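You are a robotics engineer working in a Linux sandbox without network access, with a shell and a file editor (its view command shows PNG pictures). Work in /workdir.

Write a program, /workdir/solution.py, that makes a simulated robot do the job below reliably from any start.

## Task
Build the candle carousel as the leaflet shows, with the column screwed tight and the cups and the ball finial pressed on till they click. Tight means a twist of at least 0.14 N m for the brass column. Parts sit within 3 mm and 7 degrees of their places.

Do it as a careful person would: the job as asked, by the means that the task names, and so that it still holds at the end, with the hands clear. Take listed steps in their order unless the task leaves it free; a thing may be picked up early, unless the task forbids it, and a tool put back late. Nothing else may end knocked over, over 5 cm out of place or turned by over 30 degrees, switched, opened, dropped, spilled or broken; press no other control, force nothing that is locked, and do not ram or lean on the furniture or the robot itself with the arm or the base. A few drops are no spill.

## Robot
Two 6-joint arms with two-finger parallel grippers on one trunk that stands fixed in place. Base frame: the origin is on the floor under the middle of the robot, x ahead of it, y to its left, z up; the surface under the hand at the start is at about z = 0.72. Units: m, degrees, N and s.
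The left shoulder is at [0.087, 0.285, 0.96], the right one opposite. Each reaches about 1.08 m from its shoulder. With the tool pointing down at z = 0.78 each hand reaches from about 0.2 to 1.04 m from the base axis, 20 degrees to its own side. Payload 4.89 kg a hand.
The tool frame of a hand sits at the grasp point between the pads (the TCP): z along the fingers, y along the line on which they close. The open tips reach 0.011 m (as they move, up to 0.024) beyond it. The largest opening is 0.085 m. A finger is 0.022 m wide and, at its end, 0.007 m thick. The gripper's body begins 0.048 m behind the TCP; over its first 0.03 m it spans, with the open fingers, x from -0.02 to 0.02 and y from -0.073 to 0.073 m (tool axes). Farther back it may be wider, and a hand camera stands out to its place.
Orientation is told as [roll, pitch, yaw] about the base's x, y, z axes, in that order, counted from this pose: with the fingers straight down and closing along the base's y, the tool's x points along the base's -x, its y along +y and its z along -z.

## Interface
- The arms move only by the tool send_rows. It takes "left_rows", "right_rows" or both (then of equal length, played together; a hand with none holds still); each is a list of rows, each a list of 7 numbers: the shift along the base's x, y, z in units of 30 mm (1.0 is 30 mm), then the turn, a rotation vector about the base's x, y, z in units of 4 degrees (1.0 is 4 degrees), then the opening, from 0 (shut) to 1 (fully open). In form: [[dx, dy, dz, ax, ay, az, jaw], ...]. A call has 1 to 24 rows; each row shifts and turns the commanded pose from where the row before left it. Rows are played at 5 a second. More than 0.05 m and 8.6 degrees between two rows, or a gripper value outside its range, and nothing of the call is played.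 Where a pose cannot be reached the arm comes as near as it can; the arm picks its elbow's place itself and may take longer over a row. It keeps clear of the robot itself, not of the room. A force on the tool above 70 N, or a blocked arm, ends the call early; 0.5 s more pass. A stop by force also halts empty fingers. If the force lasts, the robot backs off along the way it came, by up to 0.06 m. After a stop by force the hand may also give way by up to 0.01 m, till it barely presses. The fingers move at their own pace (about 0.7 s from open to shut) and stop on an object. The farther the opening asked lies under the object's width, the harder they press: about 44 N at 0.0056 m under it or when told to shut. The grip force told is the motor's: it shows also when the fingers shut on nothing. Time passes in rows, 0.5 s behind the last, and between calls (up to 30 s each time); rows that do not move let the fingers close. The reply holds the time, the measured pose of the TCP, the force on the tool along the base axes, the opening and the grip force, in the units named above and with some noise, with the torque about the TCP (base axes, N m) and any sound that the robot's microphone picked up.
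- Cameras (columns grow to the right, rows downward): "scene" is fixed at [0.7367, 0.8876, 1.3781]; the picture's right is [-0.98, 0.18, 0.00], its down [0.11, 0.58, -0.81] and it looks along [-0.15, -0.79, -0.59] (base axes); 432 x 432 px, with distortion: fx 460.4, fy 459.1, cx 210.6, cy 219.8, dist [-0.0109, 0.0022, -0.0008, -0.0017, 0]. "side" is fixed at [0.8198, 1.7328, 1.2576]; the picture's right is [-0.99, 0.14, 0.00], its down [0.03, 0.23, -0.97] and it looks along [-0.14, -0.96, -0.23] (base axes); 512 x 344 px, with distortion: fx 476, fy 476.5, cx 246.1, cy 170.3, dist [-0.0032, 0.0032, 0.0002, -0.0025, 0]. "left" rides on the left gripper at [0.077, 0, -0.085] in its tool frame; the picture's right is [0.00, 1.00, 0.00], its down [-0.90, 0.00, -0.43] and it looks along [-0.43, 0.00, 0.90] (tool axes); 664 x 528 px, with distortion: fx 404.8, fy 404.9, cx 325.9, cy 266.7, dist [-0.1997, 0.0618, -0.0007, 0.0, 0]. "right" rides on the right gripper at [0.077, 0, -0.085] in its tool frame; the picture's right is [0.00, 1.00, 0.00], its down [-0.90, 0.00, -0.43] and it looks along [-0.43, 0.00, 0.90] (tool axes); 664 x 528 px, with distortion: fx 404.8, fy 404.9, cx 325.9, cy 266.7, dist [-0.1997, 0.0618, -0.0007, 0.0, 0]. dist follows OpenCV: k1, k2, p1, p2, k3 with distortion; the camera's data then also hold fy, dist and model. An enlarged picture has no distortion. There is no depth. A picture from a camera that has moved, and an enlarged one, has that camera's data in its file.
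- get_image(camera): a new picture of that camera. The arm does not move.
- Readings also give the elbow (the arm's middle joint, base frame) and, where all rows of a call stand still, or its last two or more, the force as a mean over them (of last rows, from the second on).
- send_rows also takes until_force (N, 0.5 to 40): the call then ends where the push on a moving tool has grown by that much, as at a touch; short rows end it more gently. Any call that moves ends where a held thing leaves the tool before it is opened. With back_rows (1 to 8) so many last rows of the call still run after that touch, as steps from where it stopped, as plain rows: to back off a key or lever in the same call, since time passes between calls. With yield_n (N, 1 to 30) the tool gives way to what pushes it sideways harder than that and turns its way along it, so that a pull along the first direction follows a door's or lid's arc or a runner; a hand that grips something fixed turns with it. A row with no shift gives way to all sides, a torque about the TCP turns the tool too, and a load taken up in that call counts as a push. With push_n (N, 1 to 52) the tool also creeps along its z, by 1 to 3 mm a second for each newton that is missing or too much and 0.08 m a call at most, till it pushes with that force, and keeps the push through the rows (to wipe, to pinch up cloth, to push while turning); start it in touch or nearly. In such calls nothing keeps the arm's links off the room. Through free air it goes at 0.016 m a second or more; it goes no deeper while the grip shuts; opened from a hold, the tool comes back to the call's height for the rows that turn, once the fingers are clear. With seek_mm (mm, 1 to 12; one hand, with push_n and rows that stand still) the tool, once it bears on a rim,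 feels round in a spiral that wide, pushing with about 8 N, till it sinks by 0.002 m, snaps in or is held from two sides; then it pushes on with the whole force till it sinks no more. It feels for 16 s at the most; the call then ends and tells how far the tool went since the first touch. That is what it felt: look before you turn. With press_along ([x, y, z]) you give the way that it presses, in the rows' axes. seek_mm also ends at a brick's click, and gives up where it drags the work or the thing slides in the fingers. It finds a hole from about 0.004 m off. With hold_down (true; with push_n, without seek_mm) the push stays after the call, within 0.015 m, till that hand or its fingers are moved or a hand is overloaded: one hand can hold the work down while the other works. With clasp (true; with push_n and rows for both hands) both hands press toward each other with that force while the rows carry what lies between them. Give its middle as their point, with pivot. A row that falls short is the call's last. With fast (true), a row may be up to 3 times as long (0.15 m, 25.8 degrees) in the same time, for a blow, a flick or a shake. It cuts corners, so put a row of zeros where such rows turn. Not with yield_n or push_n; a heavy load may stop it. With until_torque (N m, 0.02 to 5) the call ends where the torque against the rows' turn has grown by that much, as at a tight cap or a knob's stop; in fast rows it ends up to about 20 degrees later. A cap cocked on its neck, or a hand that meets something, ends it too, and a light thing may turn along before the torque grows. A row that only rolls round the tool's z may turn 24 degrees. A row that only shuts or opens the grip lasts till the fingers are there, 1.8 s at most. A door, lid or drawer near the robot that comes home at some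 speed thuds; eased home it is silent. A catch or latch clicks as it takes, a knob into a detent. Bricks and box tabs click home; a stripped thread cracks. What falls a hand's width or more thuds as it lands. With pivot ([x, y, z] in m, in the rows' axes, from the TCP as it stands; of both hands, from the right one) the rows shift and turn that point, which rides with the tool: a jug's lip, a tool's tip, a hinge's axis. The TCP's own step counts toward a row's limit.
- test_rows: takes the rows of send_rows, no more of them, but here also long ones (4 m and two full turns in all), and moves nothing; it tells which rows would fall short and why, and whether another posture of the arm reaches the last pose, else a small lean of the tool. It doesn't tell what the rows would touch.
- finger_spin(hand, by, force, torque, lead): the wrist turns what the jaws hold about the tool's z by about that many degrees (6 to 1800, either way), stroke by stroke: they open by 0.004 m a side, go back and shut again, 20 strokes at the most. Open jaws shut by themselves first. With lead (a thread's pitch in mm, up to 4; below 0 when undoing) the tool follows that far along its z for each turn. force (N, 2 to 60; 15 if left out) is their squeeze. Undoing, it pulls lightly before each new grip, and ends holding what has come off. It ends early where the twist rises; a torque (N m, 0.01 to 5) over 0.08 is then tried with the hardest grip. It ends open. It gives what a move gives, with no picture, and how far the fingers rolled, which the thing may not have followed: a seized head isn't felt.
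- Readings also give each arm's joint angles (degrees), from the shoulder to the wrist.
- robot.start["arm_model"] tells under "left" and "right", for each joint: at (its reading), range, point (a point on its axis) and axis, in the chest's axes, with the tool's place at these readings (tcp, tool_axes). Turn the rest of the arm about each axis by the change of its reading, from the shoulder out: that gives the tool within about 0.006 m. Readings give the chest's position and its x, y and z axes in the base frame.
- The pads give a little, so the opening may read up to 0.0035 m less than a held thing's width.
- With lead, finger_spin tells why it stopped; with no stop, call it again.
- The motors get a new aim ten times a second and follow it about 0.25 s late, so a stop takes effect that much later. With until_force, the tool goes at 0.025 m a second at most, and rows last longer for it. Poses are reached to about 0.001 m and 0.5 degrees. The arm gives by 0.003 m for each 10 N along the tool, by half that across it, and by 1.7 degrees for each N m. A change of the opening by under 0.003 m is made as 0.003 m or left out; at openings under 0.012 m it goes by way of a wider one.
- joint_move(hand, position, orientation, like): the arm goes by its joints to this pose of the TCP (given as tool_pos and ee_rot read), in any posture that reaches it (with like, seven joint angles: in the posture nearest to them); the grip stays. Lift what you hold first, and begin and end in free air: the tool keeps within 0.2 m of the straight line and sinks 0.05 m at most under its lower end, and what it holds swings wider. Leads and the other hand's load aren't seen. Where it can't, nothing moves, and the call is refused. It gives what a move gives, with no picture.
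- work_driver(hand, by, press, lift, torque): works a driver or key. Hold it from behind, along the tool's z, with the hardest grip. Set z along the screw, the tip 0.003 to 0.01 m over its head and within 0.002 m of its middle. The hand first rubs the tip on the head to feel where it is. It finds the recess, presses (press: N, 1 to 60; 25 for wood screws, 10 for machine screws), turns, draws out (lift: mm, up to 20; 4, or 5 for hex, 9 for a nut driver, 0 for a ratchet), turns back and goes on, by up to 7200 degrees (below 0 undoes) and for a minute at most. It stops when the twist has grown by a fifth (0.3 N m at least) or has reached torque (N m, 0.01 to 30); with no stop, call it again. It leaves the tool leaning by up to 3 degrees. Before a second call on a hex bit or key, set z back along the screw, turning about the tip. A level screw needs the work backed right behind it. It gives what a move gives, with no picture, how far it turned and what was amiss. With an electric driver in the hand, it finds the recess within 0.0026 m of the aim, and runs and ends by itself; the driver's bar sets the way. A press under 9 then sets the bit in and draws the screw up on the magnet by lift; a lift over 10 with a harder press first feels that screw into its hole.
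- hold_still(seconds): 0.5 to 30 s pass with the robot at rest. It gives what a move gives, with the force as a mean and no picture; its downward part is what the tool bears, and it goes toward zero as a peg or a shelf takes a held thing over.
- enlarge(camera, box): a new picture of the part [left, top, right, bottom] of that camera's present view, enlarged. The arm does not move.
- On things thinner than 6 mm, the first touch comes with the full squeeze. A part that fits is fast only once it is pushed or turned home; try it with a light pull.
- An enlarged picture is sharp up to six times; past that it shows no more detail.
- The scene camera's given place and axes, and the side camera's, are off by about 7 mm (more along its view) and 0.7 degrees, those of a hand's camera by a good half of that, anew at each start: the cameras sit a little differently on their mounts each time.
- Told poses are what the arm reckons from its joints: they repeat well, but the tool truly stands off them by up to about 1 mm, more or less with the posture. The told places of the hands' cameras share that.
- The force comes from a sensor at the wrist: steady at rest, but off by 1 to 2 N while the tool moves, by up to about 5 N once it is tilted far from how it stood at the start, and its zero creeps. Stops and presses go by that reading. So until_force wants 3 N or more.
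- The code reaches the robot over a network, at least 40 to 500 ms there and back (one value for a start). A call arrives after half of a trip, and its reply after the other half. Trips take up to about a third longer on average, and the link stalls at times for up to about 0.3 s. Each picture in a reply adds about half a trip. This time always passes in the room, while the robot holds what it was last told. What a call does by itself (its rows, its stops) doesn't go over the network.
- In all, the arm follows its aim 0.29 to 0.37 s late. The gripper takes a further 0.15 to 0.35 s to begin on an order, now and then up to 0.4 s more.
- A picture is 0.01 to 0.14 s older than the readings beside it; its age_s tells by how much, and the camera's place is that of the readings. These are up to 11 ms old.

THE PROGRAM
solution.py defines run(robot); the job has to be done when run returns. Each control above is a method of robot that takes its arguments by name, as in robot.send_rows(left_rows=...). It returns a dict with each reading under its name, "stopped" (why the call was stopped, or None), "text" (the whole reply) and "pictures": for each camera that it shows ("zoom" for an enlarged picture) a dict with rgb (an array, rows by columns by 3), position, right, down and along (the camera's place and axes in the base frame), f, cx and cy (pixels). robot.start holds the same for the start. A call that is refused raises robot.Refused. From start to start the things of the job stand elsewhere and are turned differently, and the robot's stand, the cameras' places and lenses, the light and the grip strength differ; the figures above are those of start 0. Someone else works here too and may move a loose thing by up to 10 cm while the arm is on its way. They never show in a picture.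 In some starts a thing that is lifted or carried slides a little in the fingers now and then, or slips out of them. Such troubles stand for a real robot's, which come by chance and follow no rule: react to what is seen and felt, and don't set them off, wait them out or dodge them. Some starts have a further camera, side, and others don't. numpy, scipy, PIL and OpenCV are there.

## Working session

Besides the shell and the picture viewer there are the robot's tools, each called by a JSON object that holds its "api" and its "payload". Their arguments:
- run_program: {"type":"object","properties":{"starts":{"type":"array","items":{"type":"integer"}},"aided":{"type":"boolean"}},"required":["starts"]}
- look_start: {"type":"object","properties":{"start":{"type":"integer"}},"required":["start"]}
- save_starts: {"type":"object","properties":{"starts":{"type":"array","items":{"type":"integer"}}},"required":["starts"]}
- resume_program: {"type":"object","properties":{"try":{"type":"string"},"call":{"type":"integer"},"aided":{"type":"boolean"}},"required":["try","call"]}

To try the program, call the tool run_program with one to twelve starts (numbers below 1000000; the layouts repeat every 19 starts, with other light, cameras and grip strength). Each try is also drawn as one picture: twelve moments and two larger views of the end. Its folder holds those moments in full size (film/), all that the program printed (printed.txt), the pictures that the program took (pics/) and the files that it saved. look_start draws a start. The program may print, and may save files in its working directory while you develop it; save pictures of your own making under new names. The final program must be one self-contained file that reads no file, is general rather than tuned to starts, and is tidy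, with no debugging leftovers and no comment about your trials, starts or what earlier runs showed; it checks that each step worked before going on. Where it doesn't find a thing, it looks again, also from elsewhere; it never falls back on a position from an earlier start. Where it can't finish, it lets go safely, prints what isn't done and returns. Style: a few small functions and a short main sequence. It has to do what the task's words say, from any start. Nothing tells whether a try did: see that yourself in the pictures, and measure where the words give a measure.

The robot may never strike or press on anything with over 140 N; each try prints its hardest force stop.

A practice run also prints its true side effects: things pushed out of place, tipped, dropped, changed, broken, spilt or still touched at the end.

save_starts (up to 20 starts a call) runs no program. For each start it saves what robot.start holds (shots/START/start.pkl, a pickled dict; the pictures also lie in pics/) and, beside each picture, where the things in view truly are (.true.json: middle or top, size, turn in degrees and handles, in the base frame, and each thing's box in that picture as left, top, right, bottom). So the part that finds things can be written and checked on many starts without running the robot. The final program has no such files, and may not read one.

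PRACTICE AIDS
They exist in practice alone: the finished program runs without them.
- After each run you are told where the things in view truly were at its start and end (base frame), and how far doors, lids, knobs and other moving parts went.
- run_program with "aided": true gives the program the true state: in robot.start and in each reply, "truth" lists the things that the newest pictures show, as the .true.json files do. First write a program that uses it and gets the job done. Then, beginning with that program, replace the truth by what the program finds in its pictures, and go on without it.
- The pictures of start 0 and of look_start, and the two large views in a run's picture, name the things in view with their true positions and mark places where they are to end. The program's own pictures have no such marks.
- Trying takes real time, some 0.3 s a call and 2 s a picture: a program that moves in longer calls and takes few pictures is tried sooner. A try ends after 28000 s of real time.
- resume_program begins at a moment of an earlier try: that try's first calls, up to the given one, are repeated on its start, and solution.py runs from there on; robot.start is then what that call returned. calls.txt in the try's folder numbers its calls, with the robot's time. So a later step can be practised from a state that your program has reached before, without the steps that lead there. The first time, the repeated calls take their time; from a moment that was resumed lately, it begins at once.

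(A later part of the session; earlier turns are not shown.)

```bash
                room = min(room, hand.room(step, points, width + CLEAR))
        cost = costs[k] + 4 * max(7 - room, 0) + 0.3 * max(20 - room, 0)
        if room > 1 and cost < best[0]:
            best = cost, k
    return best


def plan(bench, things, goals, lift, limit=np.inf):
    """The cheapest way to take one of the things to one of the goals."""
    best = Plan(limit)
    for thing, hand in itertools.product(things, (bench.active, bench.other(bench.active))):
        points, turns = bench.obstacles(hand, thing), spins(thing.kind, thing.place)
        ends = np.vstack([goal @ spins(thing.kind, goal) for goal in goals])
        for (lean_cost, lean), (hold_cost, hold, width) in itertools.product(leans(thing), holds(thing.kind)):
            cost, approaches = lean_cost + hold_cost + 8 * (hand is not bench.active), lean @ turns @ hold
            pick_cost, k = easiest(hand, thing.place @ approaches, LIFT, width, points, hand.joints, best.cost - cost)
            if k is not None:
                near = hand.arm.solve(thing.place @ approaches[k])
                put_cost, j = easiest(hand, ends @ hold, lift, width, points, near, best.cost - cost - pick_cost)
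                if j is not None:
                    best = Plan(cost + pick_cost + put_cost, hand, thing, turns[k] @ hold, approaches[k], width)
    return best


def free_spots(bench, thing):
    """A few places on even ground, well away from all else, at which a part may be put down."""
    spots = moved(bench.frame, grid(np.arange(-0.06, 0.07, 0.02), np.arange(-0.36, 0.37, 0.02), [0]))
    reach = 0.06 if thing.kind is VANE else 0.03
    heights = np.array([bench.ground(spots + reach * way) for way in AROUND])
    others = np.vstack([other.cloud for other in bench.things if other is not thing])
    room = cKDTree(others[others[:, 2] > TABLE + 10 * MM, :2]).query(spots[:, :2])[0]
    spots[:, 2], found = heights[0], []
    for k in np.argsort(0.05 * norm(spots - thing.spot, axis=1) - room):
        if np.ptp(heights[:, k]) == 0 and room[k] > reach and all(norm(spots[k] - spot) > 0.07 for spot in found):
            found.append(spots[k])
    if not found:
        raise Trouble(f"there is no room to put the {thing.kind.name} down")
    return [pose(spot) for spot in found[:5]]


def stopovers(bench, thing, goals, lift):
    """Poses in which a part could be put down so that it is easy to take it to a goal from there."""
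    rest = thing.kind.rests[0] if thing.kind is VANE else np.eye(4)
    places = [spot @ turn(Z, yaw) @ rest
              for spot in free_spots(bench, thing) for yaw in range(0, 360, 45 if thing.kind is VANE else 360)]
    before, handy = thing.place, []
    for thing.place in places:
        if len(handy) < 6 and plan(bench, [thing], goals, lift, 0.8 * AWKWARD).hand:
            handy.append(thing.place)
    thing.place = before
    return handy


# ---------------------------------------------------------------- handling parts

def pick_up(bench, way):
    hand, thing, name = way.hand, way.thing, way.thing.kind.name
    hand.opening = way.width + CLEAR
    bench.go(hand, thing.place @ way.approach @ shift(z=-60))
    view = bench.snap(thing.corners, 10)
    if not bench.confirm(thing, [view], (3, 3, thing.doubt, 2 * thing.doubt, 2 * thing.doubt, 3), (7, 7, 1, 3, 3, 12)):
        raise Trouble(f"the {name} is no longer where it was")
    tool = thing.place @ way.approach
    hand.move(tool @ shift(z=-35))
    hand.feel(tool)
    if norm(step_between(hand.pose, tool)[:3]) > 2.5 * MM:
        raise Trouble(f"the fingers met something beside the {name}")
    hand.settle(tool)
    hand.set_jaws(0)
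    if abs(hand.width - way.width) > min(3, 0.55 * way.width):
        raise Trouble(f"the fingers missed the {name}")
    hand.held, hand.grip, hand.span = thing, inv(way.hold), way.width
    hand.rise(LIFT)


def measure_grip(bench, hand):
    """Looks how the held part sits between the pads; it may have slid along them."""
    part, doubt = hand.held, hand.held.doubt
    shown = part.corners[part.kind.shape.points[:, 0] < 37 * MM]
    sigmas = (0.5 + doubt, 0.4, doubt, 0.5, 0.5 + doubt, 0.8), (3, 0.5, 4, 1, 8, 2)
    if not bench.confirm(part, [bench.snap(shown, 8)], *sigmas, axes=hand.pose[:3, :3]):
        raise Trouble(f"the {part.kind.name} is not in the fingers as it was taken")
    hand.grip = inv(hand.pose) @ part.place


def tool_for(hand, goal):
    """The tool's pose that has the held part at the goal; a round part keeps its turn about its axis."""
    if hand.held.kind is not VANE:
        axis = hand.held.place[:3, 2]
        upright = turn(unit(np.cross(axis, goal[:3, 2])), angle(axis, goal[:3, 2]))
        goal = pose(goal[:3, 3], (upright @ hand.held.place)[:3, :3])
    return goal @ inv(hand.grip)


def carry(bench, hand, goals, lift):
    """Takes the held part to a height above the handiest goal; returns the index of that goal."""
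    tools = np.vstack([goal @ spins(hand.held.kind, goal) for goal in goals]) @ inv(hand.grip)
    _, k = easiest(hand, tools, lift, hand.span, bench.obstacles(hand), hand.joints)
    if k is None:
        raise Trouble(f"the {hand.held.kind.name} can't be brought to its place in this grip")
    bench.go(hand, shift(z=lift) @ tools[k])
    return k * len(goals) // len(tools)


def let_go(hand):
    hand.relax()
    hand.held = None
    hand.set_jaws(min(hand.width + CLEAR, 85))
    hand.move(hand.pose @ shift(z=-60))


def put_down(bench, hand, places):
    part, place = hand.held, places[carry(bench, hand, places, LIFT)]
    with suppress(Trouble):
        measure_grip(bench, hand)
    hand.feel(shift(z=-2) @ tool_for(hand, place), 4)
    let_go(hand)
    part.place, part.doubt = pose(place[:3, 3]) @ pose(axes=place[:3, :3]), 1


def fetch(bench, kind, goals, lift):
    """Picks up the handiest part of a kind. One that lies awkwardly is first put down in a better way."""
    parts = sorted(bench.loose(kind), key=lambda part: -part.place[2, 2])
    if not parts:
        raise Trouble(f"no loose {kind.name} is in sight")
    way = plan(bench, parts, goals, lift)
    for part in parts * (way.cost > AWKWARD):
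        places = stopovers(bench, part, goals, lift)
        first = plan(bench, [part], places, LIFT, way.cost) if places else Plan(np.inf)
        if first.hand:
            pick_up(bench, first)
            put_down(bench, first.hand, places)
            way = plan(bench, [part], goals, lift)
            break
    if not way.hand:
        raise Trouble(f"there is no way to grip the {kind.name}")
    pick_up(bench, way)


def insert(hand, goal, depth, proud):
    """Lowers the held part into its seat. Where it meets the rim, it tries again a little aside."""
    tool = tool_for(hand, goal)
    aside = np.array([unit(np.cross(tool[:3, 1], Z)), unit(tool[:3, 1] * (1, 1, 0))]) * 0.8 * MM

    def seated():
        return (hand.pose - tool)[2, 3] / MM < proud + min(3.5, (depth - proud) / 2)

    for hop in sorted(grid(range(-3, 4), range(-1, 2)), key=lambda hop: norm(hop * (1, 1.6)))[:13]:
        aim = pose(hop @ aside) @ tool
        if not hand.feel(shift(z=depth + 3) @ aim):
            hand.settle(shift(z=depth + 3) @ aim)
            hand.feel(shift(z=-4) @ aim)
        if not seated():
            hand.press(10)
        if seated():
            return
        hand.relax()
        hand.rise(depth + 3 - (hand.pose - tool)[2, 3] / MM)
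    raise Trouble(f"the {hand.held.kind.name} does not go into its seat")


def place_part(bench, kind):
    """Brings one part of a kind to an open seat, and looks whether it stays there."""
    seats, (depth, proud) = bench.open_seats(kind), SEATS[kind][2:]
    goals = [host.place @ seat for host, seat in seats]
    if not bench.active.held:
        fetch(bench, kind, goals, depth + HOVER)
    hand, part = bench.active, bench.active.held
    host, seat = seats[carry(bench, hand, goals, depth + HOVER)]
    measure_grip(bench, hand)
    bench.track(host, bench.snap(host.corners, 8))
    snaps = bench.link.snaps
    insert(hand, host.place @ seat, depth, proud)
    let_go(hand)
    spin = turn(Z, heading((inv(host.place @ seat) @ part.place)[:3, 0]) * (kind is HUB))
    part.fast = not proud or bench.link.snaps > snaps
    part.host, part.seat = host, seat @ spin @ shift(z=0 if part.fast else proud)
    if not bench.check_seat(part, [bench.snap(part.corners, 10)]):
        raise Trouble(f"the {kind.name} is not seen in its seat")


# ---------------------------------------------------------------- making parts fast

def come_over(bench, part, height, tilts, opening):
    """Brings the fingertips of the handier hand over a fitted part; returns the hand and, in the part's frame,
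    the tool's pose with the tips at that height (mm) of it."""
    stands = np.array([spin @ shift(z=height) @ turn(Y, tilt) @ DOWN @ shift(z=-fingertip(opening))
                       for spin in spins(part.kind, part.place) for tilt in tilts])
    options = [(easiest(hand, part.place @ stands, 60, opening, bench.obstacles(hand, part), hand.joints), hand)
               for hand in bench.hands]
    (_, k), hand = min(options, key=lambda option: option[0][0] + 10 * (option[1] is not bench.active))
    if k is None:
        raise Trouble(f"no hand can reach the {part.kind.name}")
    hand.opening = opening
    bench.go(hand, shift(z=part.kind.shape.points[:, 2].max() / MM - height + LIFT) @ part.place @ stands[k])
    view = bench.snap(part.corners, 10)
    before = part.seat
    bench.track(part, view)
    part.seat = before
    return hand, stands[k]


def press_home(bench, part):
    """Presses on a cup or the finial with the shut fingertips, ever harder, till it clicks."""
    hand, stand = come_over(bench, part, part.kind.shape.points[:, 2].max() / MM, (0, -10, 10, -20, 20), 0)
    tool, snaps = part.place @ stand, bench.link.snaps
    hand.move(shift(z=8) @ tool)
    hand.feel(shift(z=-6) @ tool)
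    for force in (15, 25, 35, 44, 52):
        if bench.link.snaps == snaps and abs((hand.pose - tool)[2, 3]) < 6 * MM:
            hand.press(force)
    height = (hand.pose - tool)[2, 3] / MM + SEATS[part.kind][3]
    hand.relax()
    hand.rise(LIFT)
    if bench.link.snaps == snaps and abs(height) > 1.5:
        raise Trouble(f"the {part.kind.name} does not click home")


def wind_back(hand, point):
    """Opens the fingers round the column and stands the hand upright at a point, ready for a whole stroke."""
    hand.relax()
    hand.set_jaws(30)
    hand.roll(-150 - hand.arm.sign * hand.joints[5])
    tool = pose(point) @ turn(Z, heading(-hand.pose[:3, 0])) @ DOWN
    hand.feel(tool)
    hand.settle(tool)


def screw_tight(bench, column):
    """Screws the column down stroke by stroke, pressing a little so that the base stays.
    The last degrees go slowly, with the palm on the spindle, which leaves the pads' whole hold for the twist."""
    hand, _ = come_over(bench, column, 110, (0,), 30)
    for _ in range(10):
        wind_back(hand, moved(column.place, (0, 0, 0.136)))
        hand.set_jaws(0)
        if hand.roll(300, push_n=12, until_torque=0.1) or hand.twist > 0.08:
            wind_back(hand, moved(column.place, (0, 0, 0.127)))
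            hand.feel(shift(z=-20) @ hand.pose, 5)
            hand.set_jaws(0)
            for _ in range(20):
                hand.roll(2, push_n=20)
                if hand.twist > 0.27:
                    let_go(hand)
                    hand.rise(20)
                    return
    raise Trouble("the column does not come tight")


def make_fast(bench, part):
    (screw_tight if part.kind is COLUMN else press_home)(bench, part)
    part.fast, part.seat = True, part.seat @ shift(z=-SEATS[part.kind][3])


# ---------------------------------------------------------------- the job

def back_off(bench):
    """Gets the working hand clear after a mishap, and notes a part that it has lost."""
    hand = bench.active
    if hand.held and abs(hand.width - hand.span) > min(3, 0.55 * hand.span):
        bench.forget(hand.held)
        hand.held = None
    if hand.held:
        hand.relax()
        hand.rise(LIFT)
    else:
        let_go(hand)


def lay_aside(bench):
    """Puts a part that is still held down on free ground, upright or else as it is held."""
    part = bench.active.held
    if part:
        ways = [pose(axes=axes) for axes in (np.eye(3), part.place[:3, :3])]
        ways = [pose(-moved(way, part.kind.shape.points)[:, 2].min() * Z - moved(way, part.kind.spot) * (1, 1, 0)) @ way
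                for way in ways]
        put_down(bench, bench.active, [spot @ way for spot in free_spots(bench, part) for way in ways])


def recover(bench, failures):
    with suppress(Trouble):
        back_off(bench)
    if bench.active.held:
        bench.find_base([bench.look(bench.base.spot, 0.42, 0.25, heading(bench.frame[:3, 0]))])
        if failures == 1:
            return
        lay_aside(bench)
    bench.survey()


def next_step(bench):
    """What the leaflet asks for next, as a function to call; None when all is built."""
    for kind in KIT:
        for part in bench.fitted(kind):
            if SEATS[kind][3] and not part.fast:
                return partial(make_fast, bench, part)
        if bench.open_seats(kind):
            return partial(place_part, bench, kind)
    return None


def build(bench):
    """Works through the leaflet, and looks everything over after a mishap and at the end."""
    failures, inspected = 0, False
    for _ in range(80):
        try:
            if failures:
                recover(bench, failures)
            step = next_step(bench)
            if not step and inspected:
                return
            (step or bench.inspect)()
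            failures, inspected = 0, not step
        except Trouble as trouble:
            print(f"Trouble: {trouble}.")
            failures += 1
            if failures > 6:
                return


def finish(bench):
    """Lets go, takes the hands away, and tells what is not done."""
    for action in (lay_aside, lambda bench: bench.park(bench.active)):
        with suppress(Trouble):
            action(bench)
    left = {kind.name: count - sum(part.fast or not SEATS[kind][3] for part in bench.fitted(kind))
            for kind, count in KIT.items()}
    undone = ", ".join(f"{count} x {name}" for name, count in left.items() if count)
    print(f"Not done: {undone}." if undone else "The carousel is built.")


def run(robot):
    bench = Bench(robot)
    for _ in range(3):
        try:
            bench.get_bearings()
        except Trouble as trouble:
            print(f"Trouble: {trouble}.")
        else:
            build(bench)
            break
    finish(bench)
E
python - <<'E'
p='/workdir/src/a_geometry.py'; s=open(p).read()
s=s.replace("from functools import cache, cached_property","from collections import namedtuple\nfrom contextlib import suppress\nfrom functools import cache, cached_property, partial")
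open(p,'w').write(s)
p='/workdir/src/d_arm.py'; s=open(p).read()
s=s.replace("self.opening, self.held, self.grip, self.tare = 85, None, None, np.zeros(3)","self.opening, self.tare = 85, np.zeros(3)\n        self.held, self.grip, self.span = None, None, 0")
s=s.replace("The grip is the held thing's pose in the tool frame.","The grip is the held part's pose in the tool frame, the span its width.")
open(p,'w').write(s)
E
cat > dev/debug.py <<'E'


# ---- development hooks (not part of the final program)
import pickle as _pk, time as _time, os as _os, traceback as _tb
np.set_printoptions(precision=2, suppress=True, linewidth=200)
_S = dict(n=0, views=0, bench=None)
_KINDS = {k.name: k for k in (*KIT, BASE, VANE_TRAY, PARTS_TRAY, LEAFLET)}
_out = open('log.txt', 'w', buffering=1)
_print = print
def _log(*a): _print(*a, file=_out)
def print(*a): _print(f"t={_S['bench'].link.readings['time']} #{_S['n']}", *a); _log('!!!!', *a)
_call = Link.call
def _logged(self, control, **a):
    r = _call(self, control, **a); _S['n'] += 1
    opts = {k: v for k, v in a.items() if not k.endswith('_rows') and k != 'press_along'}
    extra = {k: v for k, v in r.items() if not k.startswith(('left', 'right', 'chest', 'time', 'text', 'stopped', 'pictures'))}
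    if control != 'enlarge' and (opts or r.get('stopped') or extra):
        side = a.get('hand') or next((k[:-5] for k in a if k.endswith('_rows')), 'left')
        why = (r.get('stopped') or '').replace('the force on the tool changed by as much as was asked', 'touch').split(';')[0].replace('stopped in ', '')
        _log(f"    #{_S['n']} t={r.get('time')} {opts} p={r.get(side + '_tool_pos')} F={r.get(side + '_force')} Tz={r.get(side + '_ft_torque')[2]} w={r.get(side + '_width')} {extra or ''} {why[:200]}")
    if 'thud' in str(extra) or 'crack' in str(extra): print('heard', extra)
    return r
Link.call = _logged
_snap = Hand.snap
def _saved(self, points, margin, screens):
    v = _snap(self, points, margin, screens); _S['views'] += 1; v.number = _S['views']
    _pk.dump(dict(rgb=cv2.imencode('.png', v.rgb)[1], f=v.f, cx=v.centre[0], cy=v.centre[1], camera=v.camera, tool=self.pose, width=self.width, side=self.side,
                  screens=[(t.kind.name, t.place) for t in v.screens[1:]], call=_S['n']), open(f'view{v.number:03d}.pkl', 'wb'))
    return v
Hand.snap = _saved
def _overlay(v, thing, place, name):
    im = np.ascontiguousarray(v.rgb[..., ::-1])
    for p in v.edges(thing, place)[1][::2]:
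        cv2.circle(im, tuple((p * 16).astype(int)), 14, (255, 255, 0), -1, cv2.LINE_AA, 4)
    cv2.imwrite(name + '.jpg', im)
_locate = locate
def locate(thing, views, *sigmas, axes=np.eye(3)):
    t = _time.process_time(); a, p = _locate(thing, views, *sigmas, axes=axes)
    c = pose(thing.kind.shape.middle); d = step_between(thing.place @ c, p @ c)
    _log(f"   v{views[0].number} {thing.kind.name} a={a:.2f} d={d[:3] @ axes / MM} r={np.degrees(d[3:] @ axes)} at={p[:3, 3] * 1e3} {_time.process_time() - t:.1f}s")
    _overlay(views[0], thing, p, f'o{views[0].number:03d}_{thing.kind.name}')
    return a, p
_settle = Hand.settle
def _settled(self, tool):
    a = step_between(self.pose, tool); _settle(self, tool); b = step_between(self.pose, tool)
    _log('    settle', a[:3] / MM, np.degrees(a[3:]), '->', b[:3] / MM, np.degrees(b[3:]))
Hand.settle = _settled
_pick = pick_up
def pick_up(bench, way):
    _log(f"  pick {way.thing.kind.name} cost {way.cost:.0f} {way.hand.side} at {way.thing.spot * 1e3} part tilt {angle(way.thing.place[:3, 2], Z):.0f} doubt {way.thing.doubt} tool tilt {angle((way.thing.place @ way.approach)[:3, 2], -Z):.0f} hold tilt {angle(way.hold[:3, 2], -Z):.0f} lean {angle(way.hold[:3, 1], way.approach[:3, 1]):.0f} cpu={_time.process_time():.0f}")
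    _pick(bench, way)
_insert = insert
def insert(hand, goal, depth, proud):
    tool = tool_for(hand, goal); n = _S['n']; _insert(hand, goal, depth, proud); _log('  inserted, left', (hand.pose - tool)[:3, 3] / MM, 'calls', _S['n'] - n)
    if _S['n'] - n > 5: print('insert', hand.held.kind.name, 'calls', _S['n'] - n)
def _state(b):
    return dict(n=_S['n'], views=_S['views'], frame=b.frame, active=b.hands.index(b.active), hands=[(h.mount, h.mount_error, h.opening, h.lens, h.picture_size) for h in b.hands],
                things=[(t.kind.name, t.seat, b.things.index(t.host) if t.host else None, t.doubt, t.fast) for t in b.things])
def _restore(b, s):
    b.frame, b.active = s['frame'], b.hands[s['active']]; _S['n'], _S['views'] = s['n'], s['views']
    for h, d in zip(b.hands, s['hands']): h.mount, h.mount_error, h.opening, h.lens, h.picture_size = d
    b.things = [Thing(_KINDS[d[0]], d[1]) for d in s['things']]
    for t, d in zip(b.things, s['things']): t.host, t.doubt, t.fast = None if d[2] is None else b.things[d[2]], d[3], d[4]
    b.base = b.all(BASE)[0]; next(b.sweeps)
def _stock(b):
    _log('stock: missing', {k.name: b.missing(k) for k in KIT if b.missing(k)}, 'base', b.base.place[:3, 3] * 1e3, 'fitted', len(b.fitted(*KIT)), 'cpu %.0f' % _time.process_time())
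    for t in b.loose(*KIT): _log('      ', t.kind.name, t.spot * 1e3, 'tilt %.0f' % angle(t.place[:3, 2], Z), t.doubt)
    if any(b.missing(k) for k in KIT): print('missing', {k.name: b.missing(k) for k in KIT if b.missing(k)})
_bear = Bench.get_bearings
def _bearings(self):
    _S['bench'] = self
    if _RESUME: return _restore(self, _pk.loads(_RESUME))
    _bear(self); _stock(self)
    _log([np.r_[step_between(np.eye(4), h.mount_error)[:3] / MM, np.degrees(step_between(np.eye(4), h.mount_error)[3:])] for h in self.hands])
Bench.get_bearings = _bearings
_survey = Bench.survey
def _surveyed(self): _survey(self); _stock(self)
Bench.survey = _surveyed
_next = next_step
def next_step(bench):
    step = _next(bench); name = 'end' if not step else step.args[1].name if step.func is place_part else 'fast ' + step.args[1].kind.name
    if not bench.active.held: _pk.dump(_state(bench), open(f"state{_S['n']:04d}.pkl", 'wb'))
    _log(f"== {name} call {_S['n']} t={bench.link.readings['time']} cpu={_time.process_time():.0f}")
    if name == _STOP: raise SystemExit
    return step
_run = run
def run(robot):
    if _RESUME:
        pic = dict(rgb=np.zeros((528, 664, 3), 'u1'), f=1., cx=0., cy=0., position=np.zeros(3), right=X, down=Y, along=Z)
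        robot.start['pictures'] = {h: pic for h in HANDS}
    try: _run(robot)
    except SystemExit: pass
    except Exception: print(_tb.format_exc()[-900:])
E
./build.sh dev column
```

```text
1623 solution.py
```

{"api": "run_program", "payload": {"starts": [1,2,3]}}

```text
start 1: the program ran to its end; ended at 50 s after 25 calls; force stops 0; side effects: none; picture: runs/014_start1/film.png
truly, at the start (base frame, m): carousel base middle [0.71, 0.053, 0.737], turned 139.0 degrees; chime candle middle [1.017, 0.24, 0.771], turned -135.0 degrees; chime candle middle [0.977, 0.201, 0.771], turned -135.0 degrees; chime candle middle [0.938, 0.161, 0.771], turned -135.0 degrees; chime candle middle [0.898, 0.122, 0.771], turned -135.0 degrees; fan hub middle [0.764, 0.226, 0.737], turned 33.0 degrees; fan vane middle [0.552, -0.019, 0.752], turned -45.0 degrees; fan vane middle [0.508, -0.063, 0.752], turned -45.0 degrees; fan vane middle [0.465, -0.107, 0.752], turned -45.0 degrees; fan vane middle [0.631, -0.098, 0.752], turned -45.0 degrees; fan vane middle [0.588, -0.142, 0.752], turned -45.0 degrees; fan vane middle [0.469, -0.21, 0.727], turned 119.0 degrees; brass column middle [0.907, 0.342, 0.812], turned -135.0 degrees; candle cup middle [1.001, 0.296, 0.743], turned -173.0 degrees; candle cup middle [0.928, 0.25, 0.743], turned -135.0 degrees; candle cup middle [0.871, 0.267, 0.743], turned -40.0 degrees
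truly, at the end (base frame, m): carousel base middle [0.71, 0.053, 0.737], turned 139.0 degrees; chime candle middle [1.017, 0.24, 0.771], turned -135.0 degrees; chime candle middle [0.977, 0.201, 0.771], turned -135.0 degrees; chime candle middle [0.938, 0.161, 0.771], turned -135.0 degrees; chime candle middle [0.898, 0.122, 0.771], turned -135.0 degrees; fan hub middle [0.764, 0.226, 0.737], turned 33.0 degrees; fan vane middle [0.552, -0.019, 0.752], turned -45.0 degrees; fan vane middle [0.508, -0.063, 0.752], turned -45.0 degrees; fan vane middle [0.465, -0.107, 0.752], turned -45.0 degrees; fan vane middle [0.631, -0.098, 0.752], turned -45.0 degrees; fan vane middle [0.588, -0.142, 0.752], turned -45.0 degrees; fan vane middle [0.469, -0.21, 0.727], turned 119.0 degrees; brass column middle [0.907, 0.342, 0.812], turned -135.0 degrees; candle cup middle [1.001, 0.296, 0.743], turned -173.0 degrees; candle cup middle [0.928, 0.25, 0.743], turned -135.0 degrees; candle cup middle [0.871, 0.267, 0.743], turned -40.0 degrees

start 2: the program ran to its end; ended at 48 s after 25 calls; force stops 0; side effects: none; picture: runs/014_start2/film.png
truly, at the start (base frame, m): carousel base middle [0.573, -0.078, 0.737], turned -135.0 degrees; chime candle middle [0.875, 0.099, 0.771], turned -135.0 degrees; chime candle middle [0.836, 0.06, 0.771], turned -135.0 degrees; chime candle middle [0.796, 0.02, 0.771], turned -135.0 degrees; chime candle middle [0.757, -0.02, 0.771], turned -135.0 degrees; fan hub middle [0.466, -0.005, 0.729], turned -130.0 degrees; fan vane middle [0.411, -0.16, 0.752], turned -45.0 degrees; fan vane middle [0.367, -0.204, 0.752], turned -45.0 degrees; fan vane middle [0.323, -0.248, 0.752], turned -45.0 degrees; fan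 vane middle [0.512, -0.219, 0.731], turned -120.0 degrees; fan vane middle [0.446, -0.283, 0.752], turned -45.0 degrees; fan vane middle [0.355, -0.357, 0.731], turned -179.0 degrees; brass column middle [0.766, 0.2, 0.812], turned -135.0 degrees; candle cup middle [0.83, 0.211, 0.735], turned -88.0 degrees; candle cup middle [0.787, 0.108, 0.743], turned -135.0 degrees; candle cup middle [0.711, 0.114, 0.743], turned -48.0 degrees
truly, at the end (base frame, m): carousel base middle [0.573, -0.078, 0.737], turned -135.0 degrees; chime candle middle [0.875, 0.099, 0.771], turned -135.0 degrees; chime candle middle [0.836, 0.06, 0.771], turned -135.0 degrees; chime candle middle [0.796, 0.02, 0.771], turned -135.0 degrees; chime candle middle [0.757, -0.02, 0.771], turned -135.0 degrees; fan hub middle [0.466, -0.005, 0.729], turned -130.0 degrees; fan vane middle [0.411, -0.16, 0.752], turned -45.0 degrees; fan vane middle [0.367, -0.204, 0.752], turned -45.0 degrees; fan vane middle [0.323, -0.248, 0.752], turned -45.0 degrees; fan vane middle [0.512, -0.219, 0.731], turned -120.0 degrees; fan vane middle [0.446, -0.283, 0.752], turned -45.0 degrees; fan vane middle [0.355, -0.357, 0.731], turned -179.0 degrees; brass column middle [0.766, 0.2, 0.812], turned -135.0 degrees; candle cup middle [0.83, 0.211, 0.735], turned -88.0 degrees; candle cup middle [0.787, 0.108, 0.743], turned -135.0 degrees; candle cup middle [0.711, 0.114, 0.743], turned -48.0 degrees

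start 3: the program ran to its end; ended at 56 s after 25 calls; force stops 0; side effects: none; picture: runs/014_start3/film.png
truly, at the start (base frame, m): carousel base middle [0.643, -0.148, 0.737], turned -135.0 degrees; chime candle middle [0.946, 0.028, 0.771], turned -135.0 degrees; chime candle middle [0.907, -0.011, 0.771], turned -135.0 degrees; chime candle middle [0.867, -0.051, 0.771], turned -135.0 degrees; chime candle middle [0.827, -0.091, 0.771], turned -135.0 degrees; fan hub middle [0.842, 0.207, 0.733], turned -35.0 degrees; fan vane middle [0.353, -0.364, 0.727], turned -55.0 degrees; fan vane middle [0.438, -0.275, 0.752], turned -45.0 degrees; fan vane middle [0.394, -0.319, 0.752], turned -45.0 degrees; fan vane middle [0.52, -0.187, 0.729], turned -75.0 degrees; fan vane middle [0.517, -0.354, 0.752], turned -45.0 degrees; fan vane middle [0.45, -0.409, 0.731], turned -141.0 degrees; brass column middle [0.837, 0.129, 0.812], turned -135.0 degrees; candle cup middle [0.926, 0.085, 0.743], turned 12.0 degrees; candle cup middle [0.858, 0.037, 0.743], turned -135.0 degrees; candle cup middle [0.818, -0.002, 0.743], turned -135.0 degrees
truly, at the end (base frame, m): carousel base middle [0.643, -0.148, 0.737], turned -135.0 degrees; chime candle middle [0.946, 0.028, 0.771], turned -135.0 degrees; chime candle middle [0.907, -0.011, 0.771], turned -135.0 degrees; chime candle middle [0.867, -0.051, 0.771], turned -135.0 degrees; chime candle middle [0.827, -0.091, 0.771], turned -135.0 degrees; fan hub middle [0.842, 0.207, 0.733], turned -35.0 degrees; fan vane middle [0.353, -0.364, 0.727], turned -55.0 degrees; fan vane middle [0.438, -0.275, 0.752], turned -45.0 degrees; fan vane middle [0.394, -0.319, 0.752], turned -45.0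 degrees; fan vane middle [0.52, -0.187, 0.729], turned -75.0 degrees; fan vane middle [0.517, -0.354, 0.752], turned -45.0 degrees; fan vane middle [0.45, -0.409, 0.731], turned -141.0 degrees; brass column middle [0.837, 0.129, 0.812], turned -135.0 degrees; candle cup middle [0.926, 0.085, 0.743], turned 12.0 degrees; candle cup middle [0.858, 0.037, 0.743], turned -135.0 degrees; candle cup middle [0.818, -0.002, 0.743], turned -135.0 degrees
```

```bash
cd /workdir && ls && cat build.sh && wc -l src/*.py dev/*.py
```

```text
build.sh
dev
pics
runs
shots
solution.py
src
start0
v
#!/bin/bash
# build.sh            -> final program
# build.sh dev [stop-kind] [state file]  -> with development hooks
cd /workdir; cat src/*.py > solution.py
if [ "$1" = dev ]; then
  python - "$2" "$3" >> solution.py <<'P'
import sys
print("\n_STOP = %r\n_RESUME = %r" % (sys.argv[1], open(sys.argv[2],'rb').read() if sys.argv[2] else None))
P
  cat dev/debug.py >> solution.py
fi
python -c "import ast;ast.parse(open('solution.py').read())" && wc -l solution.py
   155 src/a_geometry.py
   126 src/b_parts.py
   310 src/c_vision.py
   283 src/d_arm.py
   255 src/e_bench.py
   398 src/f_steps.py
    49 dev/cal0.py
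     8 dev/col0.py
    21 dev/common.py
     6 dev/corall.py
    93 dev/debug.py
    19 dev/exp1.py
    24 dev/exp2.py
    29 dev/fix0.py
    19 dev/fix1.py
    44 dev/k0.py
    22 dev/lib0.py
     5 dev/look0.py
     4 dev/meas0.py
    15 dev/mont.py
    23 dev/ortho0.py
    25 dev/ov.py
    30 dev/ov2.py
    23 dev/rect.py
    10 dev/rect2.py
    11 dev/rect3.py
    47 dev/shapefit.py
    12 dev/t.py
    21 dev/tp.py
    18 dev/ts0.py
    37 dev/ts1.py
  2142 total
```

```bash
cd /workdir && cat src/a_geometry.py src/b_parts.py
```

```text
"""Builds the candle carousel: column, cups, candles, hub, vanes and finial, in the leaflet's order.

Every part is found by fitting its known shape to the edges in the hand cameras' pictures. Grips and
ways are planned against a model of the arms and the bench. Units are metres, degrees and newtons.
"""
import itertools
from collections import namedtuple
from contextlib import suppress
from functools import cache, cached_property, partial

import cv2
import numpy as np
from numpy.linalg import inv, norm
from scipy.linalg import block_diag
from scipy.spatial import ConvexHull, cKDTree
from scipy.spatial.transform import Rotation

MM = 0.001
X, Y, Z = np.eye(3)
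HANDS = ("left", "right")
TABLE = 0.72


class Trouble(Exception):
    """A step did not work out."""


# ---------------------------------------------------------------- poses (4 x 4 matrices)

def pose(place=(0, 0, 0), axes=np.eye(3)):
    out = np.eye(4)
    out[:3, :3], out[:3, 3] = axes, place
    return out


def turn(axis, degrees):
    return pose(axes=cv2.Rodrigues(np.radians(degrees) * np.asarray(axis, float))[0])


def shift(x=0, y=0, z=0):
    """The pose of a shift given in millimetres."""
    return pose(np.array([x, y, z]) * MM)


def moved(frame, points):
    return np.asarray(points) @ frame[:3, :3].T + frame[:3, 3]


def unit(vector):
    return vector / np.maximum(norm(vector, axis=-1, keepdims=True), 1e-12)


def angle(a, b):
    return np.degrees(np.arccos(np.clip(unit(a) @ unit(b), -1, 1)))


def heading(vector):
    return np.degrees(np.arctan2(vector[1], vector[0]))


def step_between(a, b):
    """The shift and the rotation vector (radians) that lead from pose a to pose b."""
    return np.r_[b[:3, 3] - a[:3, 3], Rotation.from_matrix(b[:3, :3] @ a[:3, :3].T).as_rotvec()]


def stepped(frame, step):
    return pose(frame[:3, 3] + step[:3], cv2.Rodrigues(np.asarray(step[3:], float))[0] @ frame[:3, :3])


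def grid(*axes):
    return np.stack(np.meshgrid(*axes, indexing="ij"), -1).reshape(-1, len(axes))


# ---------------------------------------------------------------- shapes

def turned(profile, sides=36, at=(0, 0, 0)):
    """The mesh of a solid of revolution; the profile lists (radius, height) in mm from below."""
    around = np.arange(sides) * 2 * np.pi / sides
    points = [(r * np.cos(a), r * np.sin(a), z) for r, z in profile for a in around]
    faces = []
    for ring, k in itertools.product(range(len(profile) - 1), range(sides)):
        a, b = ring * sides + k, ring * sides + (k + 1) % sides
        faces += [(a, b, b + sides)] * int(profile[ring][0] > 0)
        faces += [(a, b + sides, a + sides)] * int(profile[ring + 1][0] > 0)
    return (np.array(points) + at) * MM, np.array(faces)


def convex(corners):
    """The mesh of the convex solid with these corners (mm)."""
    points = np.array(corners, float) * MM
    hull = ConvexHull(points)
    a, b, c = points[hull.simplices].transpose(1, 0, 2)
    outward = (np.cross(b - a, c - a) * hull.equations[:, :3]).sum(1) > 0
    return points, np.where(outward[:, None], hull.simplices, hull.simplices[:, ::-1])


def block(x, y, z):
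    return convex(grid(x, y, z))


def loop(corners):
    """The lines that join these corners all round."""
    return list(zip(corners, np.roll(corners, -1, axis=0)))


class Shape:
    """A mesh that tells which of its edges a camera sees. Marks are further lines on its faces."""

    def __init__(self, meshes, marks=()):
        firsts = np.cumsum([0] + [len(points) for points, _ in meshes])
        self.points = np.vstack([points for points, _ in meshes])
        self.faces = np.vstack([faces + first for (_, faces), first in zip(meshes, firsts)])
        a, b, c = self.points[self.faces].transpose(1, 0, 2)
        self.normals = unit(np.cross(b - a, c - a) / MM ** 2)
        self.levels = (self.normals * a).sum(1)
        owner = {(f[k], f[(k + 1) % 3]): n for n, f in enumerate(self.faces.tolist()) for k in range(3)}
        edges = np.array([(*e, n, owner[e[::-1]]) for e, n in owner.items() if e[0] < e[1] and e[::-1] in owner])
        bend = (self.normals[edges[:, 2]] * self.normals[edges[:, 3]]).sum(1)
        edges, bend = edges[bend < 0.9999], bend[bend < 0.9999]
        self.ends, self.sides, self.sharp = self.points[edges[:, :2]], edges[:, 2:], bend < 0.87
        self.marks = np.reshape(marks, (-1, 2, 3)) * MM
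        self.middle = (self.points.min(0) + self.points.max(0)) / 2
        self.radius = norm(self.points - self.middle, axis=1).max()

    def surface(self, spacing):
        """Points all over the shape, about so far apart, by preference on its edges."""
        count = int(2 * self.radius / spacing) + 2
        shares = grid(*[np.linspace(0, 1, count)] * 2)
        shares = np.column_stack([shares, 1 - shares.sum(1)])[shares.sum(1) <= 1]
        on_edges = np.linspace(self.ends[self.sharp, 0], self.ends[self.sharp, 1], 2 * count)
        points = np.vstack([self.points, *on_edges, *(shares @ self.points[self.faces])])
        return points[np.unique(np.round(points / spacing) @ (1, 1e3, 1e6), return_index=True)[1]]

    def hides(self, eye, points):
        """Which of the points lie behind the shape, seen from the eye."""
        front = self.normals @ eye > self.levels
        a, b, c = (self.points[self.faces[front]] - eye).transpose(1, 0, 2)
        rays = points - eye
        hit = (points @ self.normals[front].T < self.levels[front] - 0.02 * MM)
        for first, second in ((a, b), (b, c), (c, a)):
            hit &= rays @ np.cross(first, second).T <= 0
        return hit.any(1)

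    def edges(self, eye, spacing):
        """Points on the edges that show from the eye, and the edges' directions."""
        facing = (self.normals @ eye > self.levels)[self.sides]
        ends = np.vstack([self.ends[(facing[:, 0] != facing[:, 1]) | (self.sharp & facing[:, 0])], self.marks])
        along = ends[:, 1] - ends[:, 0]
        seen_length = norm(np.cross(along, unit(ends[:, 0] - eye)), axis=1)
        reach = np.cumsum(seen_length)
        at = np.arange(spacing / 2, reach[-1], spacing)
        index = np.searchsorted(reach, at)
        points = ends[index, 1] - along[index] * ((reach[index] - at) / seen_length[index])[:, None]
        free = ~self.hides(eye, points)
        return points[free], unit(along[index][free])


# ---------------------------------------------------------------- the things on the bench

class Kind:
    """A sort of thing: its shape and colour, the poses in which it rests, and after how many degrees
    about its axis it looks the same (0 if it is round). The spot is a point that shows its colour."""

    def __init__(self, name, shape, colour=None, repeat=0, rests=((0, 0),), spot=None):
        self.name, self.shape, self.colour, self.repeat = name, shape, colour, repeat
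        self.spot = shape.middle if spot is None else np.array(spot) * MM
        self.rests = []
        for pitch, roll in rests:
            rest = turn(Y, pitch) @ turn(X, roll)
            self.rests.append(pose([*-moved(rest, self.spot)[:2], -moved(rest, shape.points)[:, 2].min()]) @ rest)

    @cached_property
    def cloud(self):
        return self.shape.surface(np.clip(self.shape.radius / 25, 3 * MM, 12 * MM))


class Thing:
    """A thing and where it is. Once it sits on a host, it moves with that.
    The doubt tells by how many mm its height may be off."""

    def __init__(self, kind, seat, host=None):
        self.kind, self.seat, self.host, self.doubt, self.fast = kind, seat, host, 0.3, False

    @property
    def place(self):
        return self.host.place @ self.seat if self.host else self.seat

    @place.setter
    def place(self, place):
        self.seat = inv(self.host.place) @ place if self.host else place

    @property
    def spot(self):
        return moved(self.place, self.kind.spot)

    @property
    def cloud(self):
        return moved(self.place, self.kind.cloud)

    @property
    def corners(self):
        return moved(self.place, self.kind.shape.points)


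def vane_shape():
    pitch = turn(X, 30)

    def rib(x, half_width):
        return list(moved(pitch, grid([x], [-half_width, half_width], [-0.93, 0.93])) + (0, 0, 6.67))

    blade = rib(42, 12) + rib(80, 23.1) + rib(88.2, 21) + rib(93.2, 14.8) + rib(95.1, 5.5)
    return Shape([block((0, 12), (-1, 1), (-12.6, 0)), block((0, 36), (-1, 1), (0, 12.7)),
                  convex(list(grid([36], (-1, 1), (0, 12.7))) + rib(42, 12)), convex(blade)],
                 [grid([0], (-0.7, 0.7), [z]) for z in (-12.6, 12.7)] * 10)


def hub_shape():
    slot = [(9.3, -2.08, 18), (21.6, -2.08, 18), (21.6, 2.08, 18), (9.3, 2.08, 18)]
    marks = [line for k in range(6) for line in loop(moved(turn(Z, 60 * k), slot))]
    return Shape([turned([(2.75, 18), (2.75, 0), (23.8, 0), (25, 1.2), (25, 16.8), (23.8, 18), (2.75, 18)], 48)],
                 marks)


def base_shape():
    pegs = [turned([(0, 20), (2.9, 20), (2.9, 27.9), (1.8, 29), (0, 29)], 16, (*peg, 0)) for peg in PEGS]
    return Shape([turned([(0, 0), (78, 0), (81.6, 4.4), (82, 5.4), (82, 14.4), (81.6, 15.4), (78, 20), (0, 20)], 72),
                  turned([(0, 20), (3, 20), (3, 33), (2, 34), (0, 34)], 16), *pegs])


def finial_shape():
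    ball = [(11 * np.cos(a), 24 + 11 * np.sin(a)) for a in np.radians(np.arange(-47, 90, 12))]
    return Shape([turned([(0, 10), (2.5, 10), (2.5, 0), (7.5, 0), *ball, (0, 35)])])


PEGS = grid((-40, 40), (-40, 40))
BASE = Kind("base", base_shape(), "brown", 90)
COLUMN = Kind("column", Shape([turned([
    (0, 0), (13, 0), (13, 16.2), (5, 23.8), (5, 126.5), (9, 131.8), (9, 135), (2.5, 135), (2.5, 165), (0.9, 168),
    (0, 168)])]), "brass", rests=((0, 0), (91.7, 0)), spot=(0, 0, 18))
CUP = Kind("cup", Shape([turned([
    (0, 0), (11, 0), (11, 13), (17, 13), (17, 14.5), (9.2, 14.5), (9.2, 30), (7.7, 30), (6.3, 28.7), (6.3, 15),
    (0, 15)])]), "brass", rests=((0, 0), (65, 0), (116.5, 0), (180, 0)))
CANDLE = Kind("candle", Shape([turned([(0, 0), (6, 0), (6, 62), (1.5, 72), (1.1, 72), (1.1, 78), (0, 78)], 24)]),
              "red", rests=((90, 0), (0, 0)))
HUB = Kind("hub", hub_shape(), "wood", 60, rests=((0, 0), (180, 0), (90, 0)), spot=(0, 0, 18))
VANE = Kind("vane", vane_shape(), "wood", 360, rests=((10.9, -32.5), (-3, 150)), spot=(68, 0, 6.7))
FINIAL = Kind("finial", finial_shape(), "red", rests=((81.7, 0), (0, 0)), spot=(0, 0, 24))
KIT = {COLUMN: 1, CUP: 4, CANDLE: 4, HUB: 1, VANE: 6, FINIAL: 1}

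VANE_TRAY = Kind("vane tray", Shape([
    block((-115, 115), (-96, 96), (0, 8)), block((-111, -91), (-93, 93), (8, 32)), block((3, 23), (-93, 93), (8, 32))]),
    "green")
PARTS_TRAY = Kind("parts tray", Shape([
    block((-108, 108), (-118, 118), (0, 8)), block((76, 102), (-112, 112), (8, 30)),
    block((-66, -62), (-88, -84), (8, 22))]), "green")
LEAFLET = Kind("leaflet", Shape([convex([(x, y, z) for x, z in ((0, 1), (155, 270), (155, 0)) for y in (-211, 211)])]),
               "pale")
RACKS = {VANE_TRAY: (VANE, [shift(x, y, 32) @ turn(Y, 2.8) for x, y in grid((-107, 7), (-62, 0, 62))]),
         PARTS_TRAY: (CANDLE, [shift(89, y, 12) for y in (-84, -28, 28, 84)])}

# Seen from above: rectangles (mm) that have a thing's colour (1) or lack it (below 0), later ones on top.
PLANS = {VANE_TRAY: [(-1, (-145, 145), (-126, 126)), (1, (-115, 115), (-96, 96)),
                     (-2, (-111, -91), (-93, 93)), (-2, (3, 23), (-93, 93))],
         PARTS_TRAY: [(-1, (-138, 138), (-148, 148)), (1, (-108, 108), (-118, 118)), (-1, (80, 102), (-112, 112))],
         LEAFLET: [(-1, (-25, 30), (-245, 245)), (1, (0, 30), (-211, 211))]}

# Where a part goes: on which host, at which poses of it, how deep (mm), and how high it stands till it is made fast.
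SEATS = {COLUMN: (BASE, [shift(z=20)], 14, 5),
         CUP: (BASE, [shift(x, y, 20) for x, y in PEGS], 9, 1.3),
         CANDLE: (CUP, [shift(z=15)], 15, 0),
         HUB: (COLUMN, [shift(z=135)], 33, 0),
         VANE: (HUB, [turn(Z, 60 * k) @ shift(9.45, 0, 18) for k in range(6)], 12.6, 0),
         FINIAL: (COLUMN, [shift(z=154)], 14, 2)}

# Where a part is gripped (mm): a point of it, its width there, and how low the pads may reach.
HANDLES = {COLUMN: [((0, 0, 133.4), 18, 112), ((0, 0, 100), 10, 75)],
           CUP: [((0, 0, 28), 18.4, 16)],
           CANDLE: [((0, 0, 56), 12, 36)],
           HUB: [((0, 0, 13), 50, 2)],
           VANE: [((17, 0, 11), 2, 2)],
           FINIAL: [((0, 0, 24), 22, 8)]}
```

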